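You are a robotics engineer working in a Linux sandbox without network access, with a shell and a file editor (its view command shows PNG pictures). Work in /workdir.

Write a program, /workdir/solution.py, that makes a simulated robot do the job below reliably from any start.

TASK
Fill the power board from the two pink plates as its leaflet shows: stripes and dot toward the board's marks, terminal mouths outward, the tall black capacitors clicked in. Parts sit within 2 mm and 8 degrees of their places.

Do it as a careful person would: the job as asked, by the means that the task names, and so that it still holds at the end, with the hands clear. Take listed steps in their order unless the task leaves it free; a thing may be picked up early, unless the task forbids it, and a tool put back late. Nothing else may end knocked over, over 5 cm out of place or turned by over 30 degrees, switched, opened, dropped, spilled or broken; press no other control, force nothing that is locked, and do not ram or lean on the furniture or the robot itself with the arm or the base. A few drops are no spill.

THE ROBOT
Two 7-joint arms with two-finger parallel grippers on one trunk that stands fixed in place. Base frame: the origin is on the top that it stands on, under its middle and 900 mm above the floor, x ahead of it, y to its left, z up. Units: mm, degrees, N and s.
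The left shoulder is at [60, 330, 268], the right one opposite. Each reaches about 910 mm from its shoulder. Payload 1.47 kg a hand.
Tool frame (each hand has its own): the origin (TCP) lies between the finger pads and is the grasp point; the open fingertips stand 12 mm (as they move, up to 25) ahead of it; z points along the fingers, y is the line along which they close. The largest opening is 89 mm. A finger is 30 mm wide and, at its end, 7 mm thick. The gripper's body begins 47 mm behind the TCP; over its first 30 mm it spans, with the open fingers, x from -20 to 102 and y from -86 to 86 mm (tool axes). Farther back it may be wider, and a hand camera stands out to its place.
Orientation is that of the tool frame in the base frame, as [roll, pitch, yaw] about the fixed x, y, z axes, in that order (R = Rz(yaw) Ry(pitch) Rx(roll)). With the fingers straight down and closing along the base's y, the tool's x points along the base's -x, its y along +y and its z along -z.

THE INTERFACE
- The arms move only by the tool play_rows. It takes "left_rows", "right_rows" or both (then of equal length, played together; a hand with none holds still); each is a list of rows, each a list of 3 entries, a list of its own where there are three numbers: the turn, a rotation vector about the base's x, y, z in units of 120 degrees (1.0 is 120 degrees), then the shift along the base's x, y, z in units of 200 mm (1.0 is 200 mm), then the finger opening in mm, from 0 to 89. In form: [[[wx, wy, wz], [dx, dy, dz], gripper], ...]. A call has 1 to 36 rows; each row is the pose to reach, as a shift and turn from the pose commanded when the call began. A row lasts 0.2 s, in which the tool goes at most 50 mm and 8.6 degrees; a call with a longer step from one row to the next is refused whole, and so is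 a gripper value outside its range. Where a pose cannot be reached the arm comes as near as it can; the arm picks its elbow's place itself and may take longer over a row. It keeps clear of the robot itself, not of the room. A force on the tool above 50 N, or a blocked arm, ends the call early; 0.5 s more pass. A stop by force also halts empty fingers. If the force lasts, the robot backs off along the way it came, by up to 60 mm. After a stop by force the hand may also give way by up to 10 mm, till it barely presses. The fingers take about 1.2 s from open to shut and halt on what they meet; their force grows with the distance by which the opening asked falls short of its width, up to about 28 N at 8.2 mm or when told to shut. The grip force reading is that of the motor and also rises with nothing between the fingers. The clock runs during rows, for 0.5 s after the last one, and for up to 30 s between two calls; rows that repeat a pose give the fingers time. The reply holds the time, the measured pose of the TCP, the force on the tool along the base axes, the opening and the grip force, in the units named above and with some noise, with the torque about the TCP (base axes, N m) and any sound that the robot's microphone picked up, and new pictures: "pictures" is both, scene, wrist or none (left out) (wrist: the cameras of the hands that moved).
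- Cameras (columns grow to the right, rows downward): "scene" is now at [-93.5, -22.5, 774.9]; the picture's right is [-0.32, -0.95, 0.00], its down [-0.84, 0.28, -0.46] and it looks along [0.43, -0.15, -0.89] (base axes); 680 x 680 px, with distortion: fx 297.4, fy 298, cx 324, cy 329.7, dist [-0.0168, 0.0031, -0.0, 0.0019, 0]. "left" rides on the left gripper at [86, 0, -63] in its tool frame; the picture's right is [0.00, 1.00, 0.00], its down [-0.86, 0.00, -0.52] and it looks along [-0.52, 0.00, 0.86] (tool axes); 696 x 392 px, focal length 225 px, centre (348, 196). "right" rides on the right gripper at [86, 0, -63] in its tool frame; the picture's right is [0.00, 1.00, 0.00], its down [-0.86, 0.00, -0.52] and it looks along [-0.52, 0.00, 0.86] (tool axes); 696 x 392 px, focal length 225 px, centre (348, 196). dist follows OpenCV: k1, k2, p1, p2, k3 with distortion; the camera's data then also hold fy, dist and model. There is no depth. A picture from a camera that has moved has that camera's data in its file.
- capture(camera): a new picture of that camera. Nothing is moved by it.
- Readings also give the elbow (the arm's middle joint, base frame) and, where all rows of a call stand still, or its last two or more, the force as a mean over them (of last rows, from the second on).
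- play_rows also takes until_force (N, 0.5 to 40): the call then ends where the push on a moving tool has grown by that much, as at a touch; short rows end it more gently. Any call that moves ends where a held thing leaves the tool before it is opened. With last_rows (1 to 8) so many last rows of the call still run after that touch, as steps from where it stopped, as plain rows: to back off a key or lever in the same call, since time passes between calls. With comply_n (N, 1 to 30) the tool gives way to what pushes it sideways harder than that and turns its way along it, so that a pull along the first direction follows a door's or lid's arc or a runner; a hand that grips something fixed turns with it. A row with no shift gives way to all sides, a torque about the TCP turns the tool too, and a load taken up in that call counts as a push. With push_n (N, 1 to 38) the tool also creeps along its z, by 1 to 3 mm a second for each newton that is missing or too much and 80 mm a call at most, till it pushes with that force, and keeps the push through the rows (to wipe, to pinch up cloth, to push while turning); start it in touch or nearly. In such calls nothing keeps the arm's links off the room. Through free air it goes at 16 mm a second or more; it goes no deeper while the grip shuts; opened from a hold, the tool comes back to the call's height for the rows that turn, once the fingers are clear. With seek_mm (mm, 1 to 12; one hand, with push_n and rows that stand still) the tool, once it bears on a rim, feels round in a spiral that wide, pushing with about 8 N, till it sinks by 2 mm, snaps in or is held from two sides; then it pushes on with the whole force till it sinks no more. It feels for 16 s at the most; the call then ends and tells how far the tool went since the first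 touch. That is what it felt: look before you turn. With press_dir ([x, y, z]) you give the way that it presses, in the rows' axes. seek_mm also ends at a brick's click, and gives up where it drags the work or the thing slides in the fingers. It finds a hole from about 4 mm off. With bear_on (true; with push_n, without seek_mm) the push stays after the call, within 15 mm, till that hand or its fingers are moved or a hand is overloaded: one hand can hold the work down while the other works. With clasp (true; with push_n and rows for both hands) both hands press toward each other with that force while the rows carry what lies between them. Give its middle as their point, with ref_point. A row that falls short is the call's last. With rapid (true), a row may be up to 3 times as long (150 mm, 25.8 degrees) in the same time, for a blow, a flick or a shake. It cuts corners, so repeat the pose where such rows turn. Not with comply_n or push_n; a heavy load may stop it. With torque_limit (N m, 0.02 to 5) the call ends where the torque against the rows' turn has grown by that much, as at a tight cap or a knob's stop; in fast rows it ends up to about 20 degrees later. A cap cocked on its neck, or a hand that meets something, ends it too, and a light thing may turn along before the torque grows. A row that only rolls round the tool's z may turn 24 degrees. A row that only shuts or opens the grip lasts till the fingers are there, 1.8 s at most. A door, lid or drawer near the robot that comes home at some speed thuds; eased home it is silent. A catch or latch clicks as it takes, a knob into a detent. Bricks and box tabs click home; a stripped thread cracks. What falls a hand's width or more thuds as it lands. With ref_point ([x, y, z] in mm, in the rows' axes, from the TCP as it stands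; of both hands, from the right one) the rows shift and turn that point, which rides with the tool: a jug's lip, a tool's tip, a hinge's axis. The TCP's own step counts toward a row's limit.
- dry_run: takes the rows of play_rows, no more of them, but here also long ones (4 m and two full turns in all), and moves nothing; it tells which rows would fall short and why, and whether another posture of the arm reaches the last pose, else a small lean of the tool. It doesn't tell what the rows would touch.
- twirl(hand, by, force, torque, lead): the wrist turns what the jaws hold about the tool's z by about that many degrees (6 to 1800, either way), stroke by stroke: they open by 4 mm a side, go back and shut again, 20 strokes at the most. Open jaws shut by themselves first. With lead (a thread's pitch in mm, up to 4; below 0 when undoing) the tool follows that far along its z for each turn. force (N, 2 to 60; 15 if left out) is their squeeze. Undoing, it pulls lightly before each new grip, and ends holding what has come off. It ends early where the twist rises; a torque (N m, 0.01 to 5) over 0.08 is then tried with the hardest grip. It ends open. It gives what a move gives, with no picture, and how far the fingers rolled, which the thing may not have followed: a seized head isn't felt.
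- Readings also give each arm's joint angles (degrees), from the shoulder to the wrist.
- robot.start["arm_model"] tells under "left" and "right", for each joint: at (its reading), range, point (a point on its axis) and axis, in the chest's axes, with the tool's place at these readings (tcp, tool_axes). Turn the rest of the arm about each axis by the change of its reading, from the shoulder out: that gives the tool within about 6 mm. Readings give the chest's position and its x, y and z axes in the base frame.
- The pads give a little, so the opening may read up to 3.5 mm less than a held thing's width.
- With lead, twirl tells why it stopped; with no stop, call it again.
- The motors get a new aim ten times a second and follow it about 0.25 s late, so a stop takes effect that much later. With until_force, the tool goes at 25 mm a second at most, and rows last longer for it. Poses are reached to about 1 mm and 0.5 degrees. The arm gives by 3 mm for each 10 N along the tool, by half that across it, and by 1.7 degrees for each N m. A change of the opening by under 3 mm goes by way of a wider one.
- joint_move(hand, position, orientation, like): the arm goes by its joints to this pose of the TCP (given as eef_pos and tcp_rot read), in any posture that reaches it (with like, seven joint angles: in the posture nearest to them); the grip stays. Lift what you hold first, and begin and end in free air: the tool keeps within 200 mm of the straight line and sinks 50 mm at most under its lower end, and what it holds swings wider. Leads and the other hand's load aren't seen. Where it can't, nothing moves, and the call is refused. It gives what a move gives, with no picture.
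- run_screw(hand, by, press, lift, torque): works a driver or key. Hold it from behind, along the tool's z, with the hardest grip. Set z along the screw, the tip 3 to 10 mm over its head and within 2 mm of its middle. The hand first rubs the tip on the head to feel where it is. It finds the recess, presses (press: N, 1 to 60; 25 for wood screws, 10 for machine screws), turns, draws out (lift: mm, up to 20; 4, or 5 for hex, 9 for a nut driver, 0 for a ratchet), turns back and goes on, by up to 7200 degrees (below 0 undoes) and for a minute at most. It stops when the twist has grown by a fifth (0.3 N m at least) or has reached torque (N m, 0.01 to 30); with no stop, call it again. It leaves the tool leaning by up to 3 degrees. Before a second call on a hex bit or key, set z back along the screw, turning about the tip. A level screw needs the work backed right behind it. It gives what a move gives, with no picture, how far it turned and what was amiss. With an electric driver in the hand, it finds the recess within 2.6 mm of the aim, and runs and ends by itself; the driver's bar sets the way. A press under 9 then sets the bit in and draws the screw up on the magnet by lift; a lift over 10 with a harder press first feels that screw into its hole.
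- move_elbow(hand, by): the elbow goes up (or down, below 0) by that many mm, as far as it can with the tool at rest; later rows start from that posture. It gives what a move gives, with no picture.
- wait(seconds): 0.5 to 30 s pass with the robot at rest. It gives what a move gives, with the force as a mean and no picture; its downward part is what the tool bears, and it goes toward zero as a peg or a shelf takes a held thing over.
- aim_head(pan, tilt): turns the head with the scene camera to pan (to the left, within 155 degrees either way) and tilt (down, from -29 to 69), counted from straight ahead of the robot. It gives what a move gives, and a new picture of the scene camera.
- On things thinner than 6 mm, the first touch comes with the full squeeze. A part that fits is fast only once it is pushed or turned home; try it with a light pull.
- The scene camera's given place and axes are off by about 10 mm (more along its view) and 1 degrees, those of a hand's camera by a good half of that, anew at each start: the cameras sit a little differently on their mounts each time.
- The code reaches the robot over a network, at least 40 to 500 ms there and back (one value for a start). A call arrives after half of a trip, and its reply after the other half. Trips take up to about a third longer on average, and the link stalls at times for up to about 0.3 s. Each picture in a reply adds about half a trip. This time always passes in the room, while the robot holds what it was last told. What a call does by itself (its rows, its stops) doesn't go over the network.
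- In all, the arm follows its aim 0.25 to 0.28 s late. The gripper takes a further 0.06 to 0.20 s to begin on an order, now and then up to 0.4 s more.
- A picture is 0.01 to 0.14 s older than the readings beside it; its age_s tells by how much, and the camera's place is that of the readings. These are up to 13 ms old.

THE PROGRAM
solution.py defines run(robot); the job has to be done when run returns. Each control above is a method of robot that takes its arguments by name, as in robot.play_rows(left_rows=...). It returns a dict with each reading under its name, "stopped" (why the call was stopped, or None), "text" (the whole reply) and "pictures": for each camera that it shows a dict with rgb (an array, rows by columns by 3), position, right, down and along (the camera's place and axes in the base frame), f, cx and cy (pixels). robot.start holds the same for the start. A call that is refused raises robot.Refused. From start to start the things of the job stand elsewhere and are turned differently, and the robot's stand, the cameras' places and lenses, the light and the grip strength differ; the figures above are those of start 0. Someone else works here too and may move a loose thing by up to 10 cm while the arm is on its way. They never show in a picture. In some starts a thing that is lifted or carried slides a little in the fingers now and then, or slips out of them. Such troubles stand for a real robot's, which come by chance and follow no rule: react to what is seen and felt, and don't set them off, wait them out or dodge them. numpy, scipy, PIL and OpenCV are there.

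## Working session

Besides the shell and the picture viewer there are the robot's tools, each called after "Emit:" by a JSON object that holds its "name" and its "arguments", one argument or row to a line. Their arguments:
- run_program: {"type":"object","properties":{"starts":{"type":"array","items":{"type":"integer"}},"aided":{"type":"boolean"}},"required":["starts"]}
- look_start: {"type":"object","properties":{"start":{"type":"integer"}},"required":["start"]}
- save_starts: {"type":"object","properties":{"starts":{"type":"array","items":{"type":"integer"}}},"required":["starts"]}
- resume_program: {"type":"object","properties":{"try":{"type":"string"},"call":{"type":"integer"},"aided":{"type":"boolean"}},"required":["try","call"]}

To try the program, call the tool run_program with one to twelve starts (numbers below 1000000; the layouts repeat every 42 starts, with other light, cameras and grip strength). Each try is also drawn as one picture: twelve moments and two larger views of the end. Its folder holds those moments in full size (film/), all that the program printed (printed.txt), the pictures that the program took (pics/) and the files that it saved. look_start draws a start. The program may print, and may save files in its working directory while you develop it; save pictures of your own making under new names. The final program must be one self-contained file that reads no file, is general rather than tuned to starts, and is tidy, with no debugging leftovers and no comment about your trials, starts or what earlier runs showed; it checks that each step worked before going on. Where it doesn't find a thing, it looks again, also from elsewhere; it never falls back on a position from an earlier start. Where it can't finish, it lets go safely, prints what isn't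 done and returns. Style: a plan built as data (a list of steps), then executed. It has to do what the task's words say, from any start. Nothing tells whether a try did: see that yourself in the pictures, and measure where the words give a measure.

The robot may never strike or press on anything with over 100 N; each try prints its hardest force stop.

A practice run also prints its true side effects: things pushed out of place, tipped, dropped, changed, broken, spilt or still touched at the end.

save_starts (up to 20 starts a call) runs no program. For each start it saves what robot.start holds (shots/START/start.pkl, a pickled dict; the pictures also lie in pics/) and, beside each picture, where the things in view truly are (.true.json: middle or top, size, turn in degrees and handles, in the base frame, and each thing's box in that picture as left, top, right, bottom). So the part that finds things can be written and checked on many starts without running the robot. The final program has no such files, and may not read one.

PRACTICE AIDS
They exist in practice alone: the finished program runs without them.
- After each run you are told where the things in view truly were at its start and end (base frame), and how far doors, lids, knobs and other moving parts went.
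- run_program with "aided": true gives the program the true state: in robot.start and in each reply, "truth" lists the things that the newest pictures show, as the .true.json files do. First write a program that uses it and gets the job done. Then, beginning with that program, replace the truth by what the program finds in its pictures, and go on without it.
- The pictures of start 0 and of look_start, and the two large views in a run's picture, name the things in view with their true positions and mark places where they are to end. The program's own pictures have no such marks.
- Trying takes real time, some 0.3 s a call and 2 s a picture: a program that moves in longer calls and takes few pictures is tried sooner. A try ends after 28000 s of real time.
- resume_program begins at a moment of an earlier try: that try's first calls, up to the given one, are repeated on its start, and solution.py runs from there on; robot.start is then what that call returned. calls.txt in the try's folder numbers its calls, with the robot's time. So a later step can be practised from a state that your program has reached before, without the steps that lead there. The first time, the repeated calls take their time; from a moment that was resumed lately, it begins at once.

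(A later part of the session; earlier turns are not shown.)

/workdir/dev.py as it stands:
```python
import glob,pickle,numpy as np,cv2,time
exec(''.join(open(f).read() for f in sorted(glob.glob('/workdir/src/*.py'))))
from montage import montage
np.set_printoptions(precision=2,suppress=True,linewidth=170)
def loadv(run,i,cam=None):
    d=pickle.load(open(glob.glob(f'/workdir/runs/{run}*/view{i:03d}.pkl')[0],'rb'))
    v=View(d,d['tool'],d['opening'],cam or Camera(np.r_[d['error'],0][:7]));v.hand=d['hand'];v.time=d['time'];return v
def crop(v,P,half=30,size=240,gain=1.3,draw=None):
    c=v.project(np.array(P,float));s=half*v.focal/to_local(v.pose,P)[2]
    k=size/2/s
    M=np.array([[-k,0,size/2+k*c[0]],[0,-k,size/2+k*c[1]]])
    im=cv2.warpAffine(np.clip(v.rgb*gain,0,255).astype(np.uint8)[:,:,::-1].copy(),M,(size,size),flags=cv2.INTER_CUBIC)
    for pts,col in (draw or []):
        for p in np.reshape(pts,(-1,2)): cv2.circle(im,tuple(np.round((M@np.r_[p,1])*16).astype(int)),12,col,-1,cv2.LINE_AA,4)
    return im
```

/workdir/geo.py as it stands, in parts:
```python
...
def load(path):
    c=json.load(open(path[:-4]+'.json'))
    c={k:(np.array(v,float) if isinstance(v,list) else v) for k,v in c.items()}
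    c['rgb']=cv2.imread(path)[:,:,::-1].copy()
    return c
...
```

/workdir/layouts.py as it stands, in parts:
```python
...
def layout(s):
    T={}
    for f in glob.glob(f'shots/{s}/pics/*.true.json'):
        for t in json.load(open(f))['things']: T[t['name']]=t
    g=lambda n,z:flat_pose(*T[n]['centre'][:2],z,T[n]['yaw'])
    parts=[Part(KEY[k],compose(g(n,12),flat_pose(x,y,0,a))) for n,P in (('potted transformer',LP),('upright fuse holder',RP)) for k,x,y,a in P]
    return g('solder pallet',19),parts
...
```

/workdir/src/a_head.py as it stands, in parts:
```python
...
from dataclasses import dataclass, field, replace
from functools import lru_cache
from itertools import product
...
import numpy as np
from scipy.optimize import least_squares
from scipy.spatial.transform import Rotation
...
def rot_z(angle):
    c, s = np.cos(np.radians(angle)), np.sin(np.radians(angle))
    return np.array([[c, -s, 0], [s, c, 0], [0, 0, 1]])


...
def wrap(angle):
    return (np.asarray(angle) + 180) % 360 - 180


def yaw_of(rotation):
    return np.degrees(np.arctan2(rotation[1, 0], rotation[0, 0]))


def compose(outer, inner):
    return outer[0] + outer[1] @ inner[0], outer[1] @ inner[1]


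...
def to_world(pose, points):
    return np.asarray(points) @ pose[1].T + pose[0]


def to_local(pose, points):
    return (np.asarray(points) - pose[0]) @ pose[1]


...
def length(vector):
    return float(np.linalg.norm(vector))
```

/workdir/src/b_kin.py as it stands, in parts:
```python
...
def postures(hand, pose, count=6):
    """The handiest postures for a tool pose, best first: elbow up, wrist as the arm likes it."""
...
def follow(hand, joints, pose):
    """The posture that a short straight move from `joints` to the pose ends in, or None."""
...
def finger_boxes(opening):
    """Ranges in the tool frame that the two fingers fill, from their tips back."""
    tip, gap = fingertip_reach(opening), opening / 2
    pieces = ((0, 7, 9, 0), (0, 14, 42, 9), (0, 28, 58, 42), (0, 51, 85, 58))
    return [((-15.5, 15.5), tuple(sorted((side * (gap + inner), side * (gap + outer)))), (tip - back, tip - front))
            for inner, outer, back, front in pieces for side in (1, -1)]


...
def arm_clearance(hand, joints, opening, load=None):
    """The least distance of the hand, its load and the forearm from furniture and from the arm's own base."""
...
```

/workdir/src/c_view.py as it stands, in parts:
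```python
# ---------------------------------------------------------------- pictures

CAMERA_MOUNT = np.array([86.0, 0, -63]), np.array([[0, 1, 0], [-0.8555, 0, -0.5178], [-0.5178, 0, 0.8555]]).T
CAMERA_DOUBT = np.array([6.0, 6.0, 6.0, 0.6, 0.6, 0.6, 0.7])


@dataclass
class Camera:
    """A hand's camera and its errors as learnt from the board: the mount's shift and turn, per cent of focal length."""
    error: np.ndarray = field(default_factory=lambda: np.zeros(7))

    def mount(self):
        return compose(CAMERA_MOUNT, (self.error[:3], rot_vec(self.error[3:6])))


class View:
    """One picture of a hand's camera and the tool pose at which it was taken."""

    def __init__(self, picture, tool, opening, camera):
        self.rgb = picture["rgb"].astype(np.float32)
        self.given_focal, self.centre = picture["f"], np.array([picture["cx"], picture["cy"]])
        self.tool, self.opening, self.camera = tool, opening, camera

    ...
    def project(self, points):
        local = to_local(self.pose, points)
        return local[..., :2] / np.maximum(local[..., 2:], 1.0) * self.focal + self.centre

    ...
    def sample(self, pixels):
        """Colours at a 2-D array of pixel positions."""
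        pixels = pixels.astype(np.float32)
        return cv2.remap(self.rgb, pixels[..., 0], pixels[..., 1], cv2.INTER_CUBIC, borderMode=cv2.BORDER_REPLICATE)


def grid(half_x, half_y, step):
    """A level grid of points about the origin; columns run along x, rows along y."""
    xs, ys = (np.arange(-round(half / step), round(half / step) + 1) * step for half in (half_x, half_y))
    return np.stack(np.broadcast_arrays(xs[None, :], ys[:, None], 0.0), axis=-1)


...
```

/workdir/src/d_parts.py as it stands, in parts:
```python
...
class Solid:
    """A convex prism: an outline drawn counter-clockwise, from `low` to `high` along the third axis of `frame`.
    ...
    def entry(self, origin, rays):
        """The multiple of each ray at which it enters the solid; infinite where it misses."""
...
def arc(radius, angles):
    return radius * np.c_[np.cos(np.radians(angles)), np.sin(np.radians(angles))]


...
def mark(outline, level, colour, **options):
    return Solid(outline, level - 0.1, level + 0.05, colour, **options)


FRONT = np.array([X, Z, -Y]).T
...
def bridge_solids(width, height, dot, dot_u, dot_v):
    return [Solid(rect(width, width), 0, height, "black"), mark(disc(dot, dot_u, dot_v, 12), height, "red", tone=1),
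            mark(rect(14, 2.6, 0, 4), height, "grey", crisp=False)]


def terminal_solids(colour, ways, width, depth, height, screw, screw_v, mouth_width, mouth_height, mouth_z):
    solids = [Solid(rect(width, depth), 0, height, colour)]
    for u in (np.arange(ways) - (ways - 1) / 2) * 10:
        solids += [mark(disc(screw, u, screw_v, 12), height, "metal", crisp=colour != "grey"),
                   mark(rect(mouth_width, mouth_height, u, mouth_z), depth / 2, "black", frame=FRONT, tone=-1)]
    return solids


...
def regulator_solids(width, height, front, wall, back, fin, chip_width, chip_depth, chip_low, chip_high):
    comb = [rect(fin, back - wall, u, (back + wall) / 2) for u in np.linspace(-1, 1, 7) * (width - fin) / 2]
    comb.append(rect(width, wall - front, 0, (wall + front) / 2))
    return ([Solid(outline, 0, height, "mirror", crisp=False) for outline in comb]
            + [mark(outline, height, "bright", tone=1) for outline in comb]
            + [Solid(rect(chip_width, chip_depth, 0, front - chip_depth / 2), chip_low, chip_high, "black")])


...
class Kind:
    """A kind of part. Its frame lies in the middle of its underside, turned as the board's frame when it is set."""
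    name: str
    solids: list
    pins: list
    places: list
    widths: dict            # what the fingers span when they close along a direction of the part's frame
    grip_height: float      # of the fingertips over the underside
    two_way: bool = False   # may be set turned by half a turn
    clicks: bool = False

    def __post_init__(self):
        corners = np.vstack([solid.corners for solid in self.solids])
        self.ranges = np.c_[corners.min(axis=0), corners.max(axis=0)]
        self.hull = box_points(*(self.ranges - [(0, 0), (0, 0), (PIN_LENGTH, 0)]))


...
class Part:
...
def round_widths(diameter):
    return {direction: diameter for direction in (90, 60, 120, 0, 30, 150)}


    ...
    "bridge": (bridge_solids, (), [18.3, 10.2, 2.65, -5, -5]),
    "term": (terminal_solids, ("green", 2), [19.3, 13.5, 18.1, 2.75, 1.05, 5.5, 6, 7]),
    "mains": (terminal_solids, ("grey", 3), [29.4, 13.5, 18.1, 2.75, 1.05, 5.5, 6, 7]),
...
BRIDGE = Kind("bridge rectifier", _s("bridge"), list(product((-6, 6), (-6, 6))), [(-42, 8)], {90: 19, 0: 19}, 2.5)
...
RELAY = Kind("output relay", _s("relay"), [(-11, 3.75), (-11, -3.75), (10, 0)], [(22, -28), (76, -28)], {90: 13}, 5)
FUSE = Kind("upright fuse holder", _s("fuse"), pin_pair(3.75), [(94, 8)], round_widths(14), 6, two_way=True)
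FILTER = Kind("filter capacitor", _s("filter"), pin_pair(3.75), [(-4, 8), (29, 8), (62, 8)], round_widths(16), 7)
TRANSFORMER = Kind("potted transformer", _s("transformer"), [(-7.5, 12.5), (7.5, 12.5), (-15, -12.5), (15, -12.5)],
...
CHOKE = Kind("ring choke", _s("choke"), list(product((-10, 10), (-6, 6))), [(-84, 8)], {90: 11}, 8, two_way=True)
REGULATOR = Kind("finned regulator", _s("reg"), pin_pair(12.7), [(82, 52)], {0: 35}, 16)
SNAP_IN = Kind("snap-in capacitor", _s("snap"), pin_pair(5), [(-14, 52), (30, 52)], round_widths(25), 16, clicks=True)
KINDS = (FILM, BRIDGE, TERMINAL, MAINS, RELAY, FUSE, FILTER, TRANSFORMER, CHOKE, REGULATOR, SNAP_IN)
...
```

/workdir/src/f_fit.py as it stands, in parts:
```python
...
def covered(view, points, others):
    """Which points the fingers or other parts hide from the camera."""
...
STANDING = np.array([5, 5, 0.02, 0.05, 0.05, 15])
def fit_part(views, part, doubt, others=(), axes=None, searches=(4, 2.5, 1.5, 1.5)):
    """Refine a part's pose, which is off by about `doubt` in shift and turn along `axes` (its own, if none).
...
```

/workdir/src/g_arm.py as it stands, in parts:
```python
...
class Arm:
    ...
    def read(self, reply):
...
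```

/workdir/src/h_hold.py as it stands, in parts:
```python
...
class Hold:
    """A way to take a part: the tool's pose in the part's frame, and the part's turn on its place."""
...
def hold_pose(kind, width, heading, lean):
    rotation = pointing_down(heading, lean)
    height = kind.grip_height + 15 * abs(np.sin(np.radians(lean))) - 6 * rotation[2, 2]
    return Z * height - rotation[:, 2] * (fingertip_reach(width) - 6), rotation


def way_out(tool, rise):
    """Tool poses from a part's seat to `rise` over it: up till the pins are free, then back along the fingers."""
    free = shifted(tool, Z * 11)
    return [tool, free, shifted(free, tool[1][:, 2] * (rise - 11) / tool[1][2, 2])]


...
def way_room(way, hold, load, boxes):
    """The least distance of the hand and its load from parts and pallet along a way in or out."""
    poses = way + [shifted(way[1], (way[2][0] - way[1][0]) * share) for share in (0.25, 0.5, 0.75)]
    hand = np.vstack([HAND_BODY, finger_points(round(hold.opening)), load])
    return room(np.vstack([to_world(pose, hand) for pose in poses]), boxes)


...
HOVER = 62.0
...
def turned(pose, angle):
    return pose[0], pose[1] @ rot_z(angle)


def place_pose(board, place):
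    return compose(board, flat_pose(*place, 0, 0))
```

View /workdir/v/a.png

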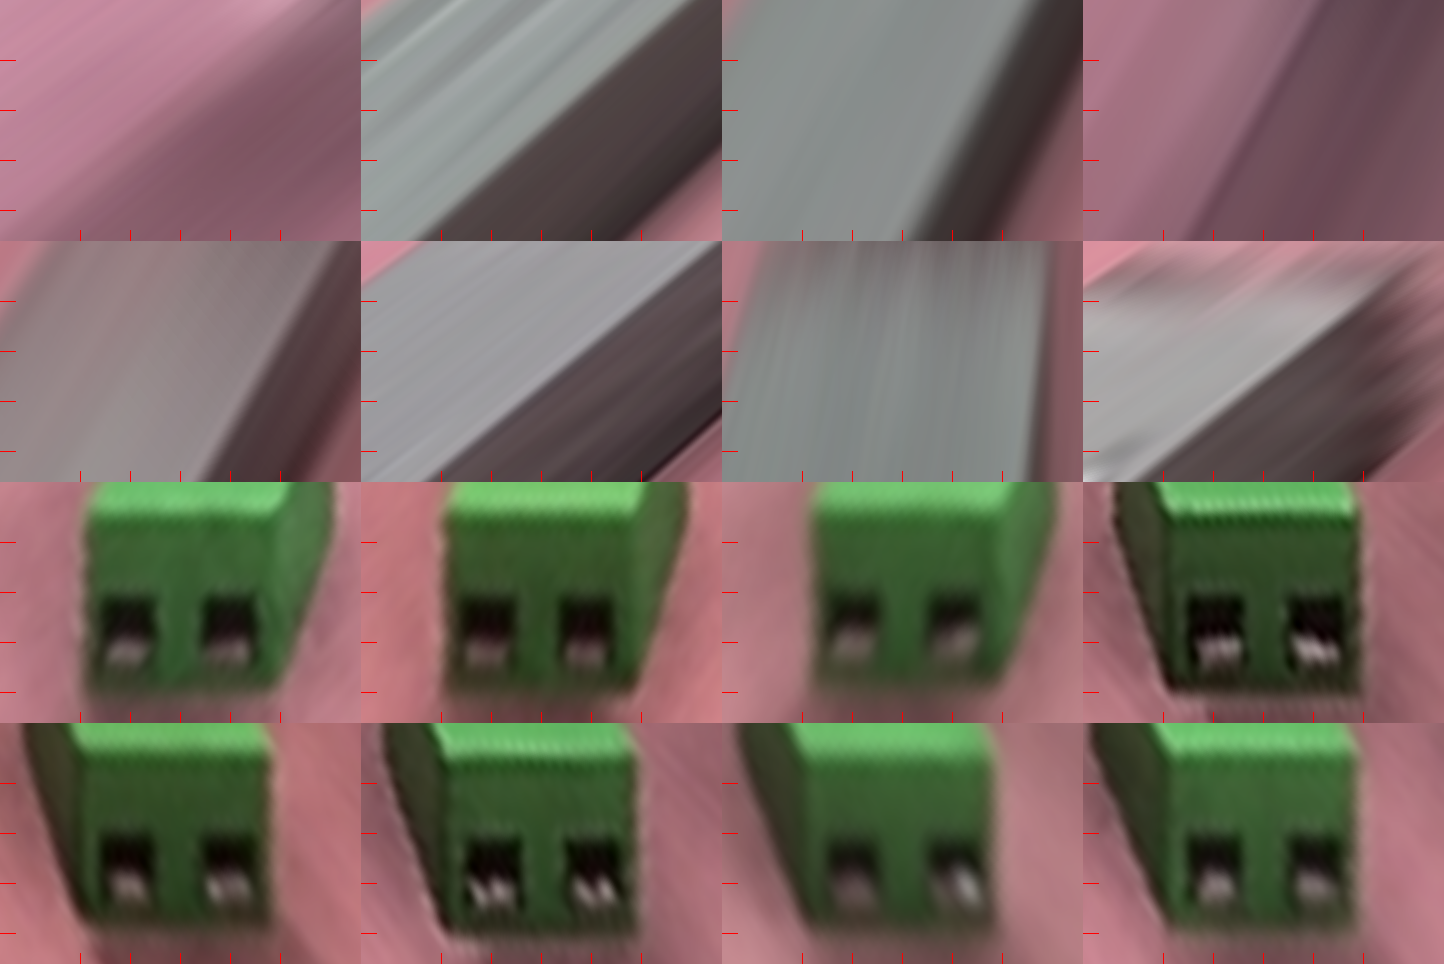

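```bash
cd /workdir && export OMP_NUM_THREADS=1 OPENBLAS_NUM_THREADS=1 && python - <<'E'
s=open('src/d_parts.py').read()
s=s.replace('depth / 2, "black", frame=FRONT','depth / 2, "dark", frame=FRONT').replace("2.75, 1.05, 5.5, 6, 7]","2.75, 1.05, 5.2, 3.8, 7.7]")
s=s.replace('"metal"','"white"').replace('"bright"','"white"').replace('height, "grey", crisp=False','height, "white", crisp=False')
open('src/d_parts.py','w').write(s)
s=open('src/a_head.py').read()
s=s.replace("from scipy.optimize","from scipy.ndimage import distance_transform_edt\nfrom scipy.optimize").replace("import lru_cache","import cached_property, lru_cache")
open('src/a_head.py','w').write(s)
s=open('src/c_view.py').read()
s=s.replace('''# ---------------------------------------------------------------- pictures

''','''# ---------------------------------------------------------------- pictures

# Ranges of log(red / green), log(blue / green) and log brightness, once the plates' pink is scaled to PINK.
COLOURS = {
    "pink": ((0.36, 0.46), (0.08, 0.16), (4.3, 5.2)),
    "black": ((0.0, 0.45), (-0.1, 0.14), (0.0, 4.22)),
    "dark": ((-0.1, 0.45), (-0.3, 0.14), (0.0, 3.75)),
    "grey": ((0.0, 0.25), (0.0, 0.09), (4.1, 5.1)),
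    "white": ((-0.02, 0.26), (-0.03, 0.09), (4.6, 6.0)),
    "mirror": ((0.05, 0.34), (0.03, 0.14), (3.8, 4.9)),
    "blue": ((-0.4, 0.08), (0.33, 0.56), (3.6, 5.0)),
    "brown": ((0.36, 0.65), (-0.32, -0.08), (4.0, 4.85)),
    "copper": ((0.25, 0.85), (-1.05, -0.25), (3.5, 4.8)),
    "green": ((-0.52, -0.03), (-0.55, -0.25), (3.9, 5.1)),
    "orange": ((0.5, 0.82), (-0.66, -0.24), (4.0, 5.1)),
    "purple": ((0.22, 0.55), (0.28, 0.72), (3.8, 4.75)),
    "red": ((0.7, 1.2), (-0.1, 0.1), (4.3, 4.8)),
    "yellow": ((0.16, 0.42), (-1.15, -0.55), (4.1, 5.15)),
}
COLOUR_SLACK = np.array([0.06, 0.08, 0.2], np.float32)
PINK = np.array([160, 100, 115], np.float32)
''')
s=s.replace('''    error: np.ndarray = field(default_factory=lambda: np.zeros(7))
''','''    error: np.ndarray = field(default_factory=lambda: np.zeros(7))
    pink: np.ndarray = field(default_factory=PINK.copy)
''')
s=s.replace('''

def grid(''','''
    @cached_property
    def pinkish(self):
        red, green, blue = np.moveaxis(self.rgb + 1, -1, 0)
        return (red > 1.3 * green) & (red < 2.1 * green) & (blue > 0.98 * green) & (blue < 0.88 * red) & (red > 50)

    @cached_property
    def colours(self):
        """For each pixel how well it fits each of the COLOURS, and last whether the fingers leave it free."""
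        if self.pinkish.mean() > 0.01:
            self.camera.pink = np.median(self.rgb[self.pinkish], axis=0)
        logs = np.log(self.rgb * (PINK / self.camera.pink) + 15)
        traits = np.dstack([logs[..., 0] - logs[..., 1], logs[..., 2] - logs[..., 1], logs.mean(axis=2)])
        free = np.zeros(traits.shape[:2], np.uint8)
        free[1:-1, 1:-1] = 1
        for ranges in finger_boxes(self.opening):
            corners = self.project(to_world(self.tool, list(product(*ranges))))
            cv2.fillConvexPoly(free, cv2.convexHull(np.round(corners).astype(np.int32)), 0)
        excess = [(np.maximum(low - traits, traits - high) / COLOUR_SLACK).max(axis=2)
                  for low, high in (np.float32(ranges).T for ranges in COLOURS.values())]
        return np.array([np.clip(1 - beyond, 0, 1) * free for beyond in excess] + [free], np.float32)

    def colour_at(self, points, colour):
        """The entries of `colours` where the points show."""
        pixels = np.clip(self.project(points) + 0.5, 0, np.array(self.rgb.shape[1::-1]) - 1).astype(int)
        return self.colours[colour, pixels[..., 1], pixels[..., 0]], self.colours[-1, pixels[..., 1], pixels[..., 0]]


def grid(''')
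open('src/c_view.py','w').write(s)
E
cat > src/f_look.py <<'E'
# ---------------------------------------------------------------- recognising parts by their colours

def portrait(kind, eye, step):
    """A part as seen from `eye` in its frame: points, their colours, and 1 for those on it, -1 for a rim round it."""
    middle, reach = kind.ranges.mean(axis=1), length(np.ptp(kind.ranges, axis=1)) / 2 + 5
    axes = np.linalg.svd((eye - middle)[None])[2][::-1]
    rays = grid(reach, reach, step) @ axes + middle - eye
    entries = np.array([solid.entry(eye, rays) for solid in kind.solids])
    depth, shown = entries.min(axis=0), entries.argmin(axis=0)
    gap, (rows, cols) = distance_transform_edt(np.isinf(depth), step, return_indices=True)
    colours = np.array([list(COLOURS).index(solid.colour) for solid in kind.solids])[shown[rows, cols]]
    keep = (gap == 0) | ((gap > 1.2) & (gap < 4))
    return (eye + rays * depth[rows, cols][..., None])[keep], colours[keep], np.where(gap == 0, 1, -1)[keep]


@lru_cache(maxsize=None)
def sketch(kind, direction):
    """A portrait cut down to random points, every third of which is on the rim."""
    points, colours, signs = portrait(kind, np.array(direction) / length(direction) * 170 + Z * 15, 1.2)
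    wanted = np.tile([1, 1, -1], 80)
    chosen, random = np.zeros(len(wanted), int), np.random.default_rng(0)
    for sign in (1, -1):
        pool = random.permutation(np.flatnonzero(signs == sign))
        chosen[wanted == sign] = np.resize(pool, np.sum(wanted == sign))
    return points[chosen], colours[chosen], wanted


def likeness(views, kind, rotation, places, count):
    """For each place, how much the pictures look as if the part were there, up to 1."""
    total, seen = np.zeros((2, len(places), 2))
    for view in views:
        toward = (view.pose[0] - places) @ rotation - Z * 15
        directions = np.round(3 * toward / np.linalg.norm(toward, axis=1, keepdims=True))
        _, firsts, groups = np.unique(directions @ (1, 8, 64), return_index=True, return_inverse=True)
        for group, first in enumerate(firsts):
            points, colours, signs = (array[:count] for array in sketch(kind, tuple(directions[first])))
            fits, free = view.colour_at(places[groups == group, None] + points @ rotation.T, colours)
            sides = np.c_[signs > 0, signs < 0].astype(np.float32)
            total[groups == group] += fits @ sides
            seen[groups == group] += free @ sides
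    return (total / np.maximum(seen, 0.4 * len(views) * count * np.array([2, 1]) / 3)) @ (1, -1)


def shown_area(views, part, others):
    """The area in mm2, summed over the pictures, in which the part shows its own colours; and that in plain view."""
    matching = plain = 0.0
    for view in views:
        points, colours, signs = portrait(part.kind, to_local(part.pose, view.pose[0]), 0.5)
        points, colours = to_world(part.pose, points[signs > 0]), colours[signs > 0]
        fits, free = view.colour_at(points, colours)
        free = free * ~covered(view, points, others)
        matching, plain = matching + fits @ free / 4, plain + free.sum() / 4
    return matching, plain


def best_pose(views, kind, rotations, places, count):
    scores = np.array([likeness(views, kind, rotation, places, count) for rotation in rotations])
    turn, place = np.unravel_index(scores.argmax(), scores.shape)
    return (places[place], rotations[turn]), scores.max()


def find_parts(views, places, wanted):
    """The parts of the wanted kinds that stand on any of the places."""
    guesses = []
    for kind in set(wanted):
        scores = np.max([likeness(views, kind, rot_z(yaw), places, 60) for yaw in range(0, 180, 30)], axis=0)
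        for _ in range(wanted.count(kind) + 1):
            if scores.max() < 0.35:
                break
            spot = places[scores.argmax()]
            scores[np.linalg.norm(places - spot, axis=1) < 18] = 0
            pose, score = best_pose(views, kind, [rot_z(yaw) for yaw in range(0, 360, 15)],
                                    spot + grid(3, 3, 1).reshape(-1, 3), 240)
            guesses.append((score, Part(kind, pose)))
    parts = []
    for score, part in sorted(guesses, key=lambda guess: -guess[0]):
        if DEBUG: print('    guess',part.kind.name,part.pose[0],round(yaw_of(part.pose[1])),'%.2f'%score)
        apart = all(length(part.pose[0] - other.pose[0]) > 24 for other in parts)
        if score > 0.5 and apart and sum(other.kind is part.kind for other in parts) < wanted.count(part.kind):
            parts.append(part)
    return parts


def turn_by_marks(views, part, others):
    """Measure a standing part and tell its way round; gives by how much (mm2) that way fits its marks best."""
    turns = (0,) if part.kind.two_way else (0, 90, 180, 270) if part.kind is BRIDGE else (0, 180)
    part.pose, _ = fit_part(views, part, STANDING, others)
    areas = []
    for turn in turns:
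        pose, _ = fit_part(views, Part(part.kind, turned(part.pose, turn)), STANDING, others, searches=(2.5, 1.5))
        matching, plain = shown_area(views, Part(part.kind, pose), others)
        areas.append((matching - plain, pose))
    areas.sort(key=lambda item: -item[0])
    part.pose = areas[0][1]
    return areas[0][0] - areas[1][0] if len(areas) > 1 else np.inf


DEBUG=False
E
cat > t_find.py <<'E'
from layouts import *
import sys,dev
D=pickle.load(open('prep011.pkl','rb'));NK={k.name:k for k in KINDS}
wanted=[k for k in KINDS for _ in k.places]
for (s,hand),(e,P,b) in D.items():
    if hand not in sys.argv[1:]: continue
    o=0 if hand=='left' else 9;cam=Camera(e);t=time.time()
    V=[loadv('011_start%d'%s,o+i,cam) for i in range(5,8)]
    c=np.mean([p[0] for n,p in P],0);G=(grid(130,130,3)+c).reshape(-1,3)
    pk=np.max([v.colour_at(G,0)[0] for v in V],0)
    hull=cv2.convexHull(G[np.mean([v.colour_at(G,0)[0] for v in V],0)>.6,:2].astype(np.float32));G=G[[cv2.pointPolygonTest(hull,tuple(map(float,g[:2])),True)>5 for g in G]]
    F=find_parts(V,G,wanted);t1=time.time();out=[]
    for p in F:
        sc=likeness(V,p.kind,p.pose[1],p.pose[0][None],240)[0]
        m=turn_by_marks(V,p,[q for q in F if q is not p]);n,tp=min(P,key=lambda x:length(x[1][0]-p.pose[0]))
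        dy=wrap(yaw_of(p.pose[1])-yaw_of(tp[1]));dy=wrap(2*dy)/2 if p.kind.two_way else dy
        bad=n!=p.kind.name or length(tp[0]-p.pose[0])>1 or abs(dy)>3
        out.append('%s %.2f/%.0f%s'%(p.kind.name.split()[-1][:3]+p.kind.name[:3],sc,m,' BAD(%.1f,%.0f)'%(length(tp[0]-p.pose[0]),dy) if bad else ''))
    print(s,hand,len(G),len(F),'%.0f %.0fs'%(t1-t,time.time()-t1),*sorted(out),sep=' | ',flush=True)
E
(python t_find.py left > /tmp/a.txt 2>&1 & python t_find.py right > /tmp/b.txt 2>&1; wait); cat /tmp/a.txt /tmp/b.txt
```

```text
14 | left | 2811 | 6 | 5 1s | capfil 0.75/inf | capfil 0.86/inf | chorin 0.71/inf | recbri 0.83/204 | termai 0.90/109 | trapot 0.91/1226
24 | left | 2804 | 7 | 4 2s | capfil 0.83/inf | capfil 0.86/inf | chorin 0.76/inf | recbri 0.86/227 | regfin 0.53/218 BAD(2.7,-0) | termai 0.92/106 | trapot 0.89/1443 BAD(1.1,-1)
30 | left | 2791 | 6 | 4 1s | capfil 0.83/inf | capfil 0.85/inf | chorin 0.69/inf | recbri 0.80/237 | termai 0.91/100 | trapot 0.91/1340
33 | left | 2764 | 7 | 4 2s | capfil 0.82/inf | capfil 0.90/inf | chorin 0.80/inf | recbri 0.80/231 | regfin 0.61/359 | termai 0.92/105 | trapot 0.87/985
12 | left | 2801 | 6 | 5 1s | capfil 0.86/inf | capfil 0.86/inf | chorin 0.74/inf | recbri 0.84/227 | termai 0.91/107 | trapot 0.88/1403
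23 | left | 2811 | 7 | 4 2s | capfil 0.81/inf | capfil 0.88/inf | chorin 0.76/inf | recbri 0.83/223 | regfin 0.62/254 | termai 0.88/102 | trapot 0.91/1325
7 | left | 2793 | 7 | 4 2s | capfil 0.82/inf | capfil 0.84/inf | chorin 0.72/inf | recbri 0.82/231 | regfin 0.59/235 | termai 0.92/99 | trapot 0.90/1323
40 | left | 2817 | 8 | 4 2s | capfil 0.83/inf | capfil 0.89/inf | capsna 0.52/562 BAD(68.2,43) | chorin 0.73/inf | recbri 0.81/215 | regfin 0.64/275 | termai 0.92/108 | trapot 0.90/1410
14 | right | 2773 | 10 | 5 2s | capfil 0.69/176 | capfil 0.80/180 | capfil 0.88/276 | capsna 0.77/619 BAD(2.9,7) | capsna 0.81/620 BAD(3.7,10) | holupr 0.77/inf BAD(0.1,-63) | relout 0.80/126 | relout 0.83/118 | terout 0.76/115 | terout 0.83/116
24 | right | 2790 | 10 | 4 2s | capfil 0.65/141 | capfil 0.82/163 | capfil 0.84/263 | capsna 0.68/542 | capsna 0.75/532 BAD(2.0,-14) | holupr 0.77/inf | relout 0.78/111 | relout 0.85/118 | terout 0.75/102 | terout 0.82/104
30 | right | 2816 | 10 | 4 2s | capfil 0.73/202 | capfil 0.83/171 | capfil 0.88/274 | capsna 0.77/637 | capsna 0.81/644 | holupr 0.79/inf BAD(0.2,-55) | relout 0.76/118 | relout 0.81/123 | terout 0.74/102 | terout 0.81/110
33 | right | 2800 | 10 | 4 2s | capfil 0.69/163 | capfil 0.79/170 BAD(0.1,-3) | capfil 0.84/269 | capsna 0.76/619 | capsna 0.79/616 BAD(1.2,-22) | holupr 0.76/inf BAD(0.0,16) | relout 0.78/103 | relout 0.80/100 | terout 0.74/90 | terout 0.82/113
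12 | right | 2777 | 10 | 4 2s | capfil 0.68/147 | capfil 0.83/168 | capfil 0.86/259 | capsna 0.70/623 BAD(1.4,-12) | capsna 0.80/406 BAD(2.6,-59) | holupr 0.76/inf BAD(0.2,-69) | relout 0.76/95 | relout 0.84/105 | terout 0.75/108 | terout 0.82/123
23 | right | 2786 | 10 | 3 2s | capfil 0.66/171 | capfil 0.81/169 | capfil 0.84/272 | capsna 0.76/552 | capsna 0.77/625 BAD(2.0,-12) | holupr 0.84/inf | relout 0.74/95 | relout 0.83/103 | terout 0.73/89 | terout 0.81/108
7 | right | 2816 | 10 | 3 2s | capfil 0.70/158 | capfil 0.81/193 | capfil 0.86/286 | capsna 0.73/627 | capsna 0.77/645 | holupr 0.83/inf | relout 0.77/106 | relout 0.83/109 | terout 0.77/93 | terout 0.83/108
40 | right | 2786 | 10 | 4 2s | capfil 0.66/162 | capfil 0.75/144 BAD(0.1,-4) | capfil 0.80/252 | capsna 0.76/535 | capsna 0.79/562 BAD(0.0,-36) | holupr 0.77/inf BAD(0.1,83) | relout 0.74/76 | relout 0.79/78 | terout 0.69/65 | terout 0.78/96
```

```bash
cd /workdir && export OMP_NUM_THREADS=1 OPENBLAS_NUM_THREADS=1 && python - <<'E'
s=open('src/d_parts.py').read()
s=s.replace('''    clicks: bool = False
''','''    clicks: bool = False
    pointer: tuple = None   # of a round part: points on the mark that tells its turn, and the mark's tone
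''')
s=s.replace('round_widths(14), 6, two_way=True)','round_widths(14), 6, two_way=True,\n            pointer=(np.c_[np.linspace(-4.5, 4.5, 13), np.zeros(13), np.full(13, 25.0)], -1))')
s=s.replace('round_widths(16), 7)','round_widths(16), 7,\n              pointer=(np.c_[arc(7, np.arange(-36, 37, 3)), np.full(25, 24.2)], 1))')
s=s.replace('clicks=True)','clicks=True,\n               pointer=(np.c_[arc(11, np.arange(-36, 37, 3)), np.full(25, 39.6)], 1))')
s=s.replace('mark(outline, height, "white", tone=1) for outline in comb','mark(outline, height, "mirror", tone=1) for outline in comb')
open('src/d_parts.py','w').write(s)
s=open('src/c_view.py').read()
s=s.replace('"mirror": ((0.05, 0.34), (0.03, 0.14), (3.8, 4.9))','"mirror": ((0.02, 0.34), (0.02, 0.14), (3.7, 6.0))')
open('src/c_view.py','w').write(s)
s=open('src/f_look.py').read()
s=s.replace(") @ (1, -1)\n",") @ (1, -0.7)\n")
s=s.replace('''def turn_by_marks(''','''def spun_to_mark(views, part):
    """A round part's pose, turned about its axis to where its mark shows best."""
    points, tone = part.kind.pointer
    turns = np.arange(0, 360, 2)
    spun = np.array([to_world(turned(part.pose, turn), points) for turn in turns])
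    light = sum(np.log(view.sample(view.project(spun)).mean(axis=2).clip(5)).mean(axis=1) for view in views)
    return turned(part.pose, turns[np.argmax(tone * light)])


def turn_by_marks(''')
s=s.replace('''    areas = []
''','''    if part.kind.pointer:
        part.pose = spun_to_mark(views, part)
    areas = []
''')
open('src/f_look.py','w').write(s)
s=open('t_find.py').read()
s=s.replace("        bad=n","        if n in('snap-in capacitor','finned regulator'): tp=(p.pose[0],tp[1]);dy=wrap(4*(yaw_of(p.pose[1])-yaw_of(P[5][1][1])))/4 if 'snap' in n else dy\n        if 'fuse' in n: dy=wrap(2*(yaw_of(p.pose[1])-yaw_of(P[1][1][1])+90))/2\n        bad=n")
s=s.replace("[:3]+p.kind.name[:3],sc","[:1]+p.kind.name[:4],sc").replace("'%s %.2f/%.0f%s'","'%s %.2f/%.0f/q%.2f%s'").replace(",sc,m,",",sc,m,fit_part(V,p,STANDING,[q for q in F if q is not p])[1],")
open('t_find.py','w').write(s)
E
(python t_find.py left > /tmp/a.txt 2>&1 & python t_find.py right > /tmp/b.txt 2>&1; wait); cat /tmp/a.txt /tmp/b.txt | sed 's/ | /|/g'
```

```text
14|left|2811|7|6 2s|cfilm 0.75/inf/q0.92|cfilm 0.86/inf/q0.89|cring 0.71/inf/q0.84|rbrid 0.83/204/q0.79|rfinn 0.70/93/q0.69|tmain 0.90/109/q0.83|tpott 0.91/1226/q0.82
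24|left|2804|7|4 2s|cfilm 0.83/inf/q0.98|cfilm 0.86/inf/q0.95|cring 0.76/inf/q0.92|rbrid 0.86/227/q0.85|rfinn 0.69/66/q0.92|tmain 0.92/106/q0.99|tpott 0.89/1443/q0.83 BAD(1.1,-1)
30|left|2791|7|4 2s|cfilm 0.83/inf/q0.98|cfilm 0.86/inf/q0.95|cring 0.69/inf/q0.86|rbrid 0.81/237/q0.95|rfinn 0.62/36/q0.92|tmain 0.91/100/q0.98|tpott 0.91/1340/q0.92
33|left|2764|7|4 2s|cfilm 0.82/inf/q0.89|cfilm 0.90/inf/q0.85|cring 0.80/inf/q0.90|rbrid 0.80/231/q0.89|rfinn 0.69/98/q0.89|tmain 0.92/105/q0.88|tpott 0.87/985/q0.81
12|left|2801|7|4 2s|cfilm 0.86/inf/q0.97|cfilm 0.86/inf/q0.97|cring 0.74/inf/q0.95|rbrid 0.84/227/q0.92|rfinn 0.68/82/q0.89|tmain 0.91/107/q0.97|tpott 0.89/1403/q0.79
23|left|2811|7|4 2s|cfilm 0.81/inf/q0.94|cfilm 0.88/inf/q0.96|cring 0.76/inf/q0.90|rbrid 0.83/223/q0.96|rfinn 0.69/75/q0.90|tmain 0.88/102/q0.97|tpott 0.91/1325/q0.78
7|left|2793|7|4 2s|cfilm 0.82/inf/q0.93|cfilm 0.84/inf/q0.96|cring 0.73/inf/q0.88|rbrid 0.83/231/q0.91|rfinn 0.70/21/q0.93|tmain 0.92/99/q0.96|tpott 0.91/1323/q0.87
40|left|2817|8|4 3s|cfilm 0.83/inf/q0.98|cfilm 0.89/inf/q0.98|cring 0.73/inf/q0.93|csnap 0.52/322/q0.06 BAD(68.3,134)|rbrid 0.82/215/q0.89|rfinn 0.72/66/q0.93|tmain 0.92/108/q0.98|tpott 0.90/1410/q0.86
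14|right|2773|10|6 3s|cfilt 0.70/176/q0.98|cfilt 0.82/180/q0.89|cfilt 0.88/276/q0.96|csnap 0.80/635/q0.91|csnap 0.83/620/q0.92|hupri 0.77/inf/q0.90|routp 0.80/126/q0.98|routp 0.83/118/q0.97|toutp 0.76/115/q0.97|toutp 0.83/116/q0.96
24|right|2790|10|4 3s|cfilt 0.66/141/q0.95|cfilt 0.83/158/q0.81|cfilt 0.84/263/q0.94|csnap 0.72/552/q0.87|csnap 0.77/577/q0.80|hupri 0.77/inf/q0.84|routp 0.78/111/q0.97|routp 0.85/118/q0.91|toutp 0.75/102/q0.92|toutp 0.82/104/q0.92
30|right|2816|10|4 2s|cfilt 0.73/202/q0.96|cfilt 0.84/172/q0.96|cfilt 0.88/272/q0.94|csnap 0.80/638/q0.84|csnap 0.83/627/q0.85|hupri 0.79/inf/q0.87|routp 0.76/118/q0.96|routp 0.81/123/q0.97|toutp 0.74/102/q0.95|toutp 0.81/110/q0.91
33|right|2800|10|4 2s|cfilt 0.69/161/q0.97|cfilt 0.81/180/q0.89 BAD(0.1,-3)|cfilt 0.84/270/q0.94|csnap 0.79/630/q0.86|csnap 0.81/606/q0.84|hupri 0.76/inf/q0.90|routp 0.78/103/q0.98|routp 0.80/100/q0.92|toutp 0.75/90/q0.92|toutp 0.82/113/q0.93
12|right|2777|10|4 3s|cfilt 0.69/147/q0.95|cfilt 0.84/166/q0.88|cfilt 0.86/260/q0.95|csnap 0.74/553/q0.94|csnap 0.82/646/q0.89|hupri 0.76/inf/q0.86|routp 0.76/95/q0.91|routp 0.84/105/q0.91|toutp 0.75/108/q0.93|toutp 0.82/123/q0.97
23|right|2786|10|4 3s|cfilt 0.67/171/q0.96|cfilt 0.81/171/q0.91|cfilt 0.84/272/q0.92|csnap 0.78/582/q0.86|csnap 0.80/669/q0.88|hupri 0.84/inf/q0.86|routp 0.74/95/q0.97|routp 0.83/103/q0.95|toutp 0.73/89/q0.95|toutp 0.81/108/q0.92
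7|right|2816|10|4 3s|cfilt 0.71/158/q0.95|cfilt 0.82/190/q0.83|cfilt 0.86/286/q0.92|csnap 0.77/627/q0.86|csnap 0.80/645/q0.88|hupri 0.83/inf/q0.84|routp 0.77/106/q0.97|routp 0.83/109/q0.96|toutp 0.77/93/q0.94|toutp 0.83/108/q0.97
40|right|2786|10|4 2s|cfilt 0.67/162/q0.83|cfilt 0.77/144/q0.84 BAD(0.1,-3)|cfilt 0.80/252/q0.82|csnap 0.78/541/q0.71|csnap 0.80/567/q0.77 BAD(0.0,-3)|hupri 0.77/inf/q0.73|routp 0.74/76/q0.90|routp 0.79/78/q0.86|toutp 0.69/65/q0.84|toutp 0.78/96/q0.88
```

```bash
cd /workdir && export OMP_NUM_THREADS=1 OPENBLAS_NUM_THREADS=1 && python - <<'E'
s=open('src/d_parts.py').read()
s=s.replace('''    return ([Solid(outline, 0, height, "mirror", crisp=False) for outline in comb]
            + [mark(outline, height, "mirror", tone=1) for outline in comb]''','''    colours = ["steel"] * 7 + ["mirror"]
    return ([Solid(outline, 0, height, colour, crisp=False) for outline, colour in zip(comb, colours)]
            + [mark(outline, height, colour, tone=1) for outline, colour in zip(comb, colours)]''')
open('src/d_parts.py','w').write(s)
s=open('src/c_view.py').read()
s=s.replace('"mirror": ((0.02, 0.34), (0.02, 0.14), (3.7, 6.0)),','"mirror": ((0.02, 0.35), (0.02, 0.14), (4.2, 6.0)),\n    "steel": ((0.02, 0.34), (0.02, 0.14), (3.5, 6.0)),')
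open('src/c_view.py','w').write(s)
E
python t_find.py left | grep -o 'rfinn[^|]*' & cat > t_a.py <<'E'
from layouts import *
for s in (14,16,17,23):
    board,parts=layout(s);p=parts[0];k=p.kind;place=place_pose(board,k.places[0])
    others=[q for q in parts if q.kind in (CHOKE,REGULATOR)]
    print(s,p.pose[0],yaw_of(p.pose[1]))
    for lean in (12,20,26,31,35):
        hold=Hold(None,hold_pose(k,37,0,lean),37,0);load=to_local(hold.tool,k.hull)
        way=way_out(compose(p.pose,hold.tool),HOVER);w2=way_out(compose(place,hold.tool),HOVER)
        r=[round(way_room(way,hold,load,[(o.pose,o.kind.ranges)]),1) for o in others]
        out=[]
        for hand in ('left','right'):
            for w in (way,w2):
                U=postures(hand,w[-1],1)
                if not U: out.append('noIK');continue
                lo=follow(hand,U[0],w[0]);out.append('%.0f/%s'%(arm_clearance(hand,U[0],45,load),'none' if lo is None else '%.0f'%arm_clearance(hand,lo,45,load)))
                if hand=='left' and w is way: out.append(str(U[0].round()))
        print('  ',lean,r,*out)
E
python t_a.py; wait
```

```text
14 [429. 114.  12.] -25.000000000000004
   12 [np.float64(13.0), np.float64(18.4)] -6/-12 [  71.   -7.  -41.  149.  -13.   25. -164.] 12/23 -6/-12 12/2
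   20 [np.float64(13.5), np.float64(14.5)] 8/-7 [  36.  -10.   -6.  158.  -12.   12. -164.] -0/13 8/-7 -0/-10
   26 [np.float64(14.2), np.float64(11.4)] 19/3 [  21.  -12.    9.  164.  -11.    2. -164.] -0/6 19/3 -0/-8
   31 [np.float64(15.1), np.float64(8.5)] 28/12 [  10.  -13.   20.  169.   -9.   -7. -164.] -0/0 23/12 -0/-5
   35 [np.float64(15.9), np.float64(6.0)] 36/20 [   2.  -14.   30.  172.   -8.  -15. -164.] -0/-0 8/20 -0/-1
16 [429.  71.  12.] -24.000000000000004
   12 [np.float64(13.0), np.float64(18.4)] -5/-12 [  12.   -1.   24.  145.   -5.   25. -164.] 46/47 -5/-12 46/9
   20 [np.float64(13.5), np.float64(14.5)] 9/-7 [  -2.   -7.   39.  153.   -2.   13. -164.] 32/45 9/-7 32/-2
   26 [np.float64(14.2), np.float64(11.4)] 20/none [  -6.  -10.   45.  159.    0.    3. -164.] 24/41 11/3 24/-10
   31 [np.float64(15.1), np.float64(8.5)] 30/none [ -11.  -12.   51.  164.   -2.   -6. -160.] 22/37 -16/-3 12/-12
   35 [np.float64(15.9), np.float64(6.0)] 38/none [ -17.  -13.   58.  167.    0.  -13. -160.] 22/34 -28/-15 3/-9
17 [429.  78.  12.] -7.0
   12 [np.float64(13.0), np.float64(18.4)] 16/-12 [ -41.   -6.   78.  144.   -1.   27. -148.] 34/27 16/-12 34/7
   20 [np.float64(13.5), np.float64(14.5)] 30/-4 [ -26.  -12.   67.  152.   -2.   16. -144.] 9/19 29/-4 9/-11
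   26 [np.float64(14.2), np.float64(11.4)] 36/8 [ -25.  -17.   68.  157.   -2.    9. -140.] 3/5 2/7 3/-27
   31 [np.float64(15.1), np.float64(8.5)] 39/18 [ -25.  -21.   71.  161.   -2.    2. -136.] 2/3 -18/-14 2/-39
   35 [np.float64(15.9), np.float64(6.0)] 43/26 [ -26.  -25.   74.  164.   -2.   -2. -132.] 0/3 -34/-35 0/-45
23 [402.  77.  12.] -16.0
   12 [np.float64(13.0), np.float64(18.4)] 32/6 [  -1.   -7.   40.  149.   -1.   25. -156.] 23/27 32/6 23/3
   20 [np.float64(13.5), np.float64(14.5)] 47/none [  -0.  -12.   42.  157.   -2.   14. -152.] 18/23 13/21 18/-15
   26 [np.float64(14.2), np.float64(11.4)] 53/none [  -4.  -16.   48.  162.   -3.    6. -148.] -0/16 -13/-5 -0/-32
   31 [np.float64(15.1), np.float64(8.5)] 58/none [  -8.  -20.   56.  167.    2.   -2. -148.] -8/4 -30/-25 -8/-46
   35 [np.float64(15.9), np.float64(6.0)] 49/50 [ -11.  -23.   62.  170.    1.   -7. -144.] -12/-4 -44/-43 -12/-52
rfinn 0.69/145/q0.69 
rfinn 0.73/83/q0.92 
rfinn 0.63/101/q0.92 
rfinn 0.68/132/q0.89 
rfinn 0.66/66/q0.89 
rfinn 0.52/160/q0.29 BAD(0.0,167) 
rfinn 0.70/69/q0.93 
rfinn 0.72/93/q0.93 
```

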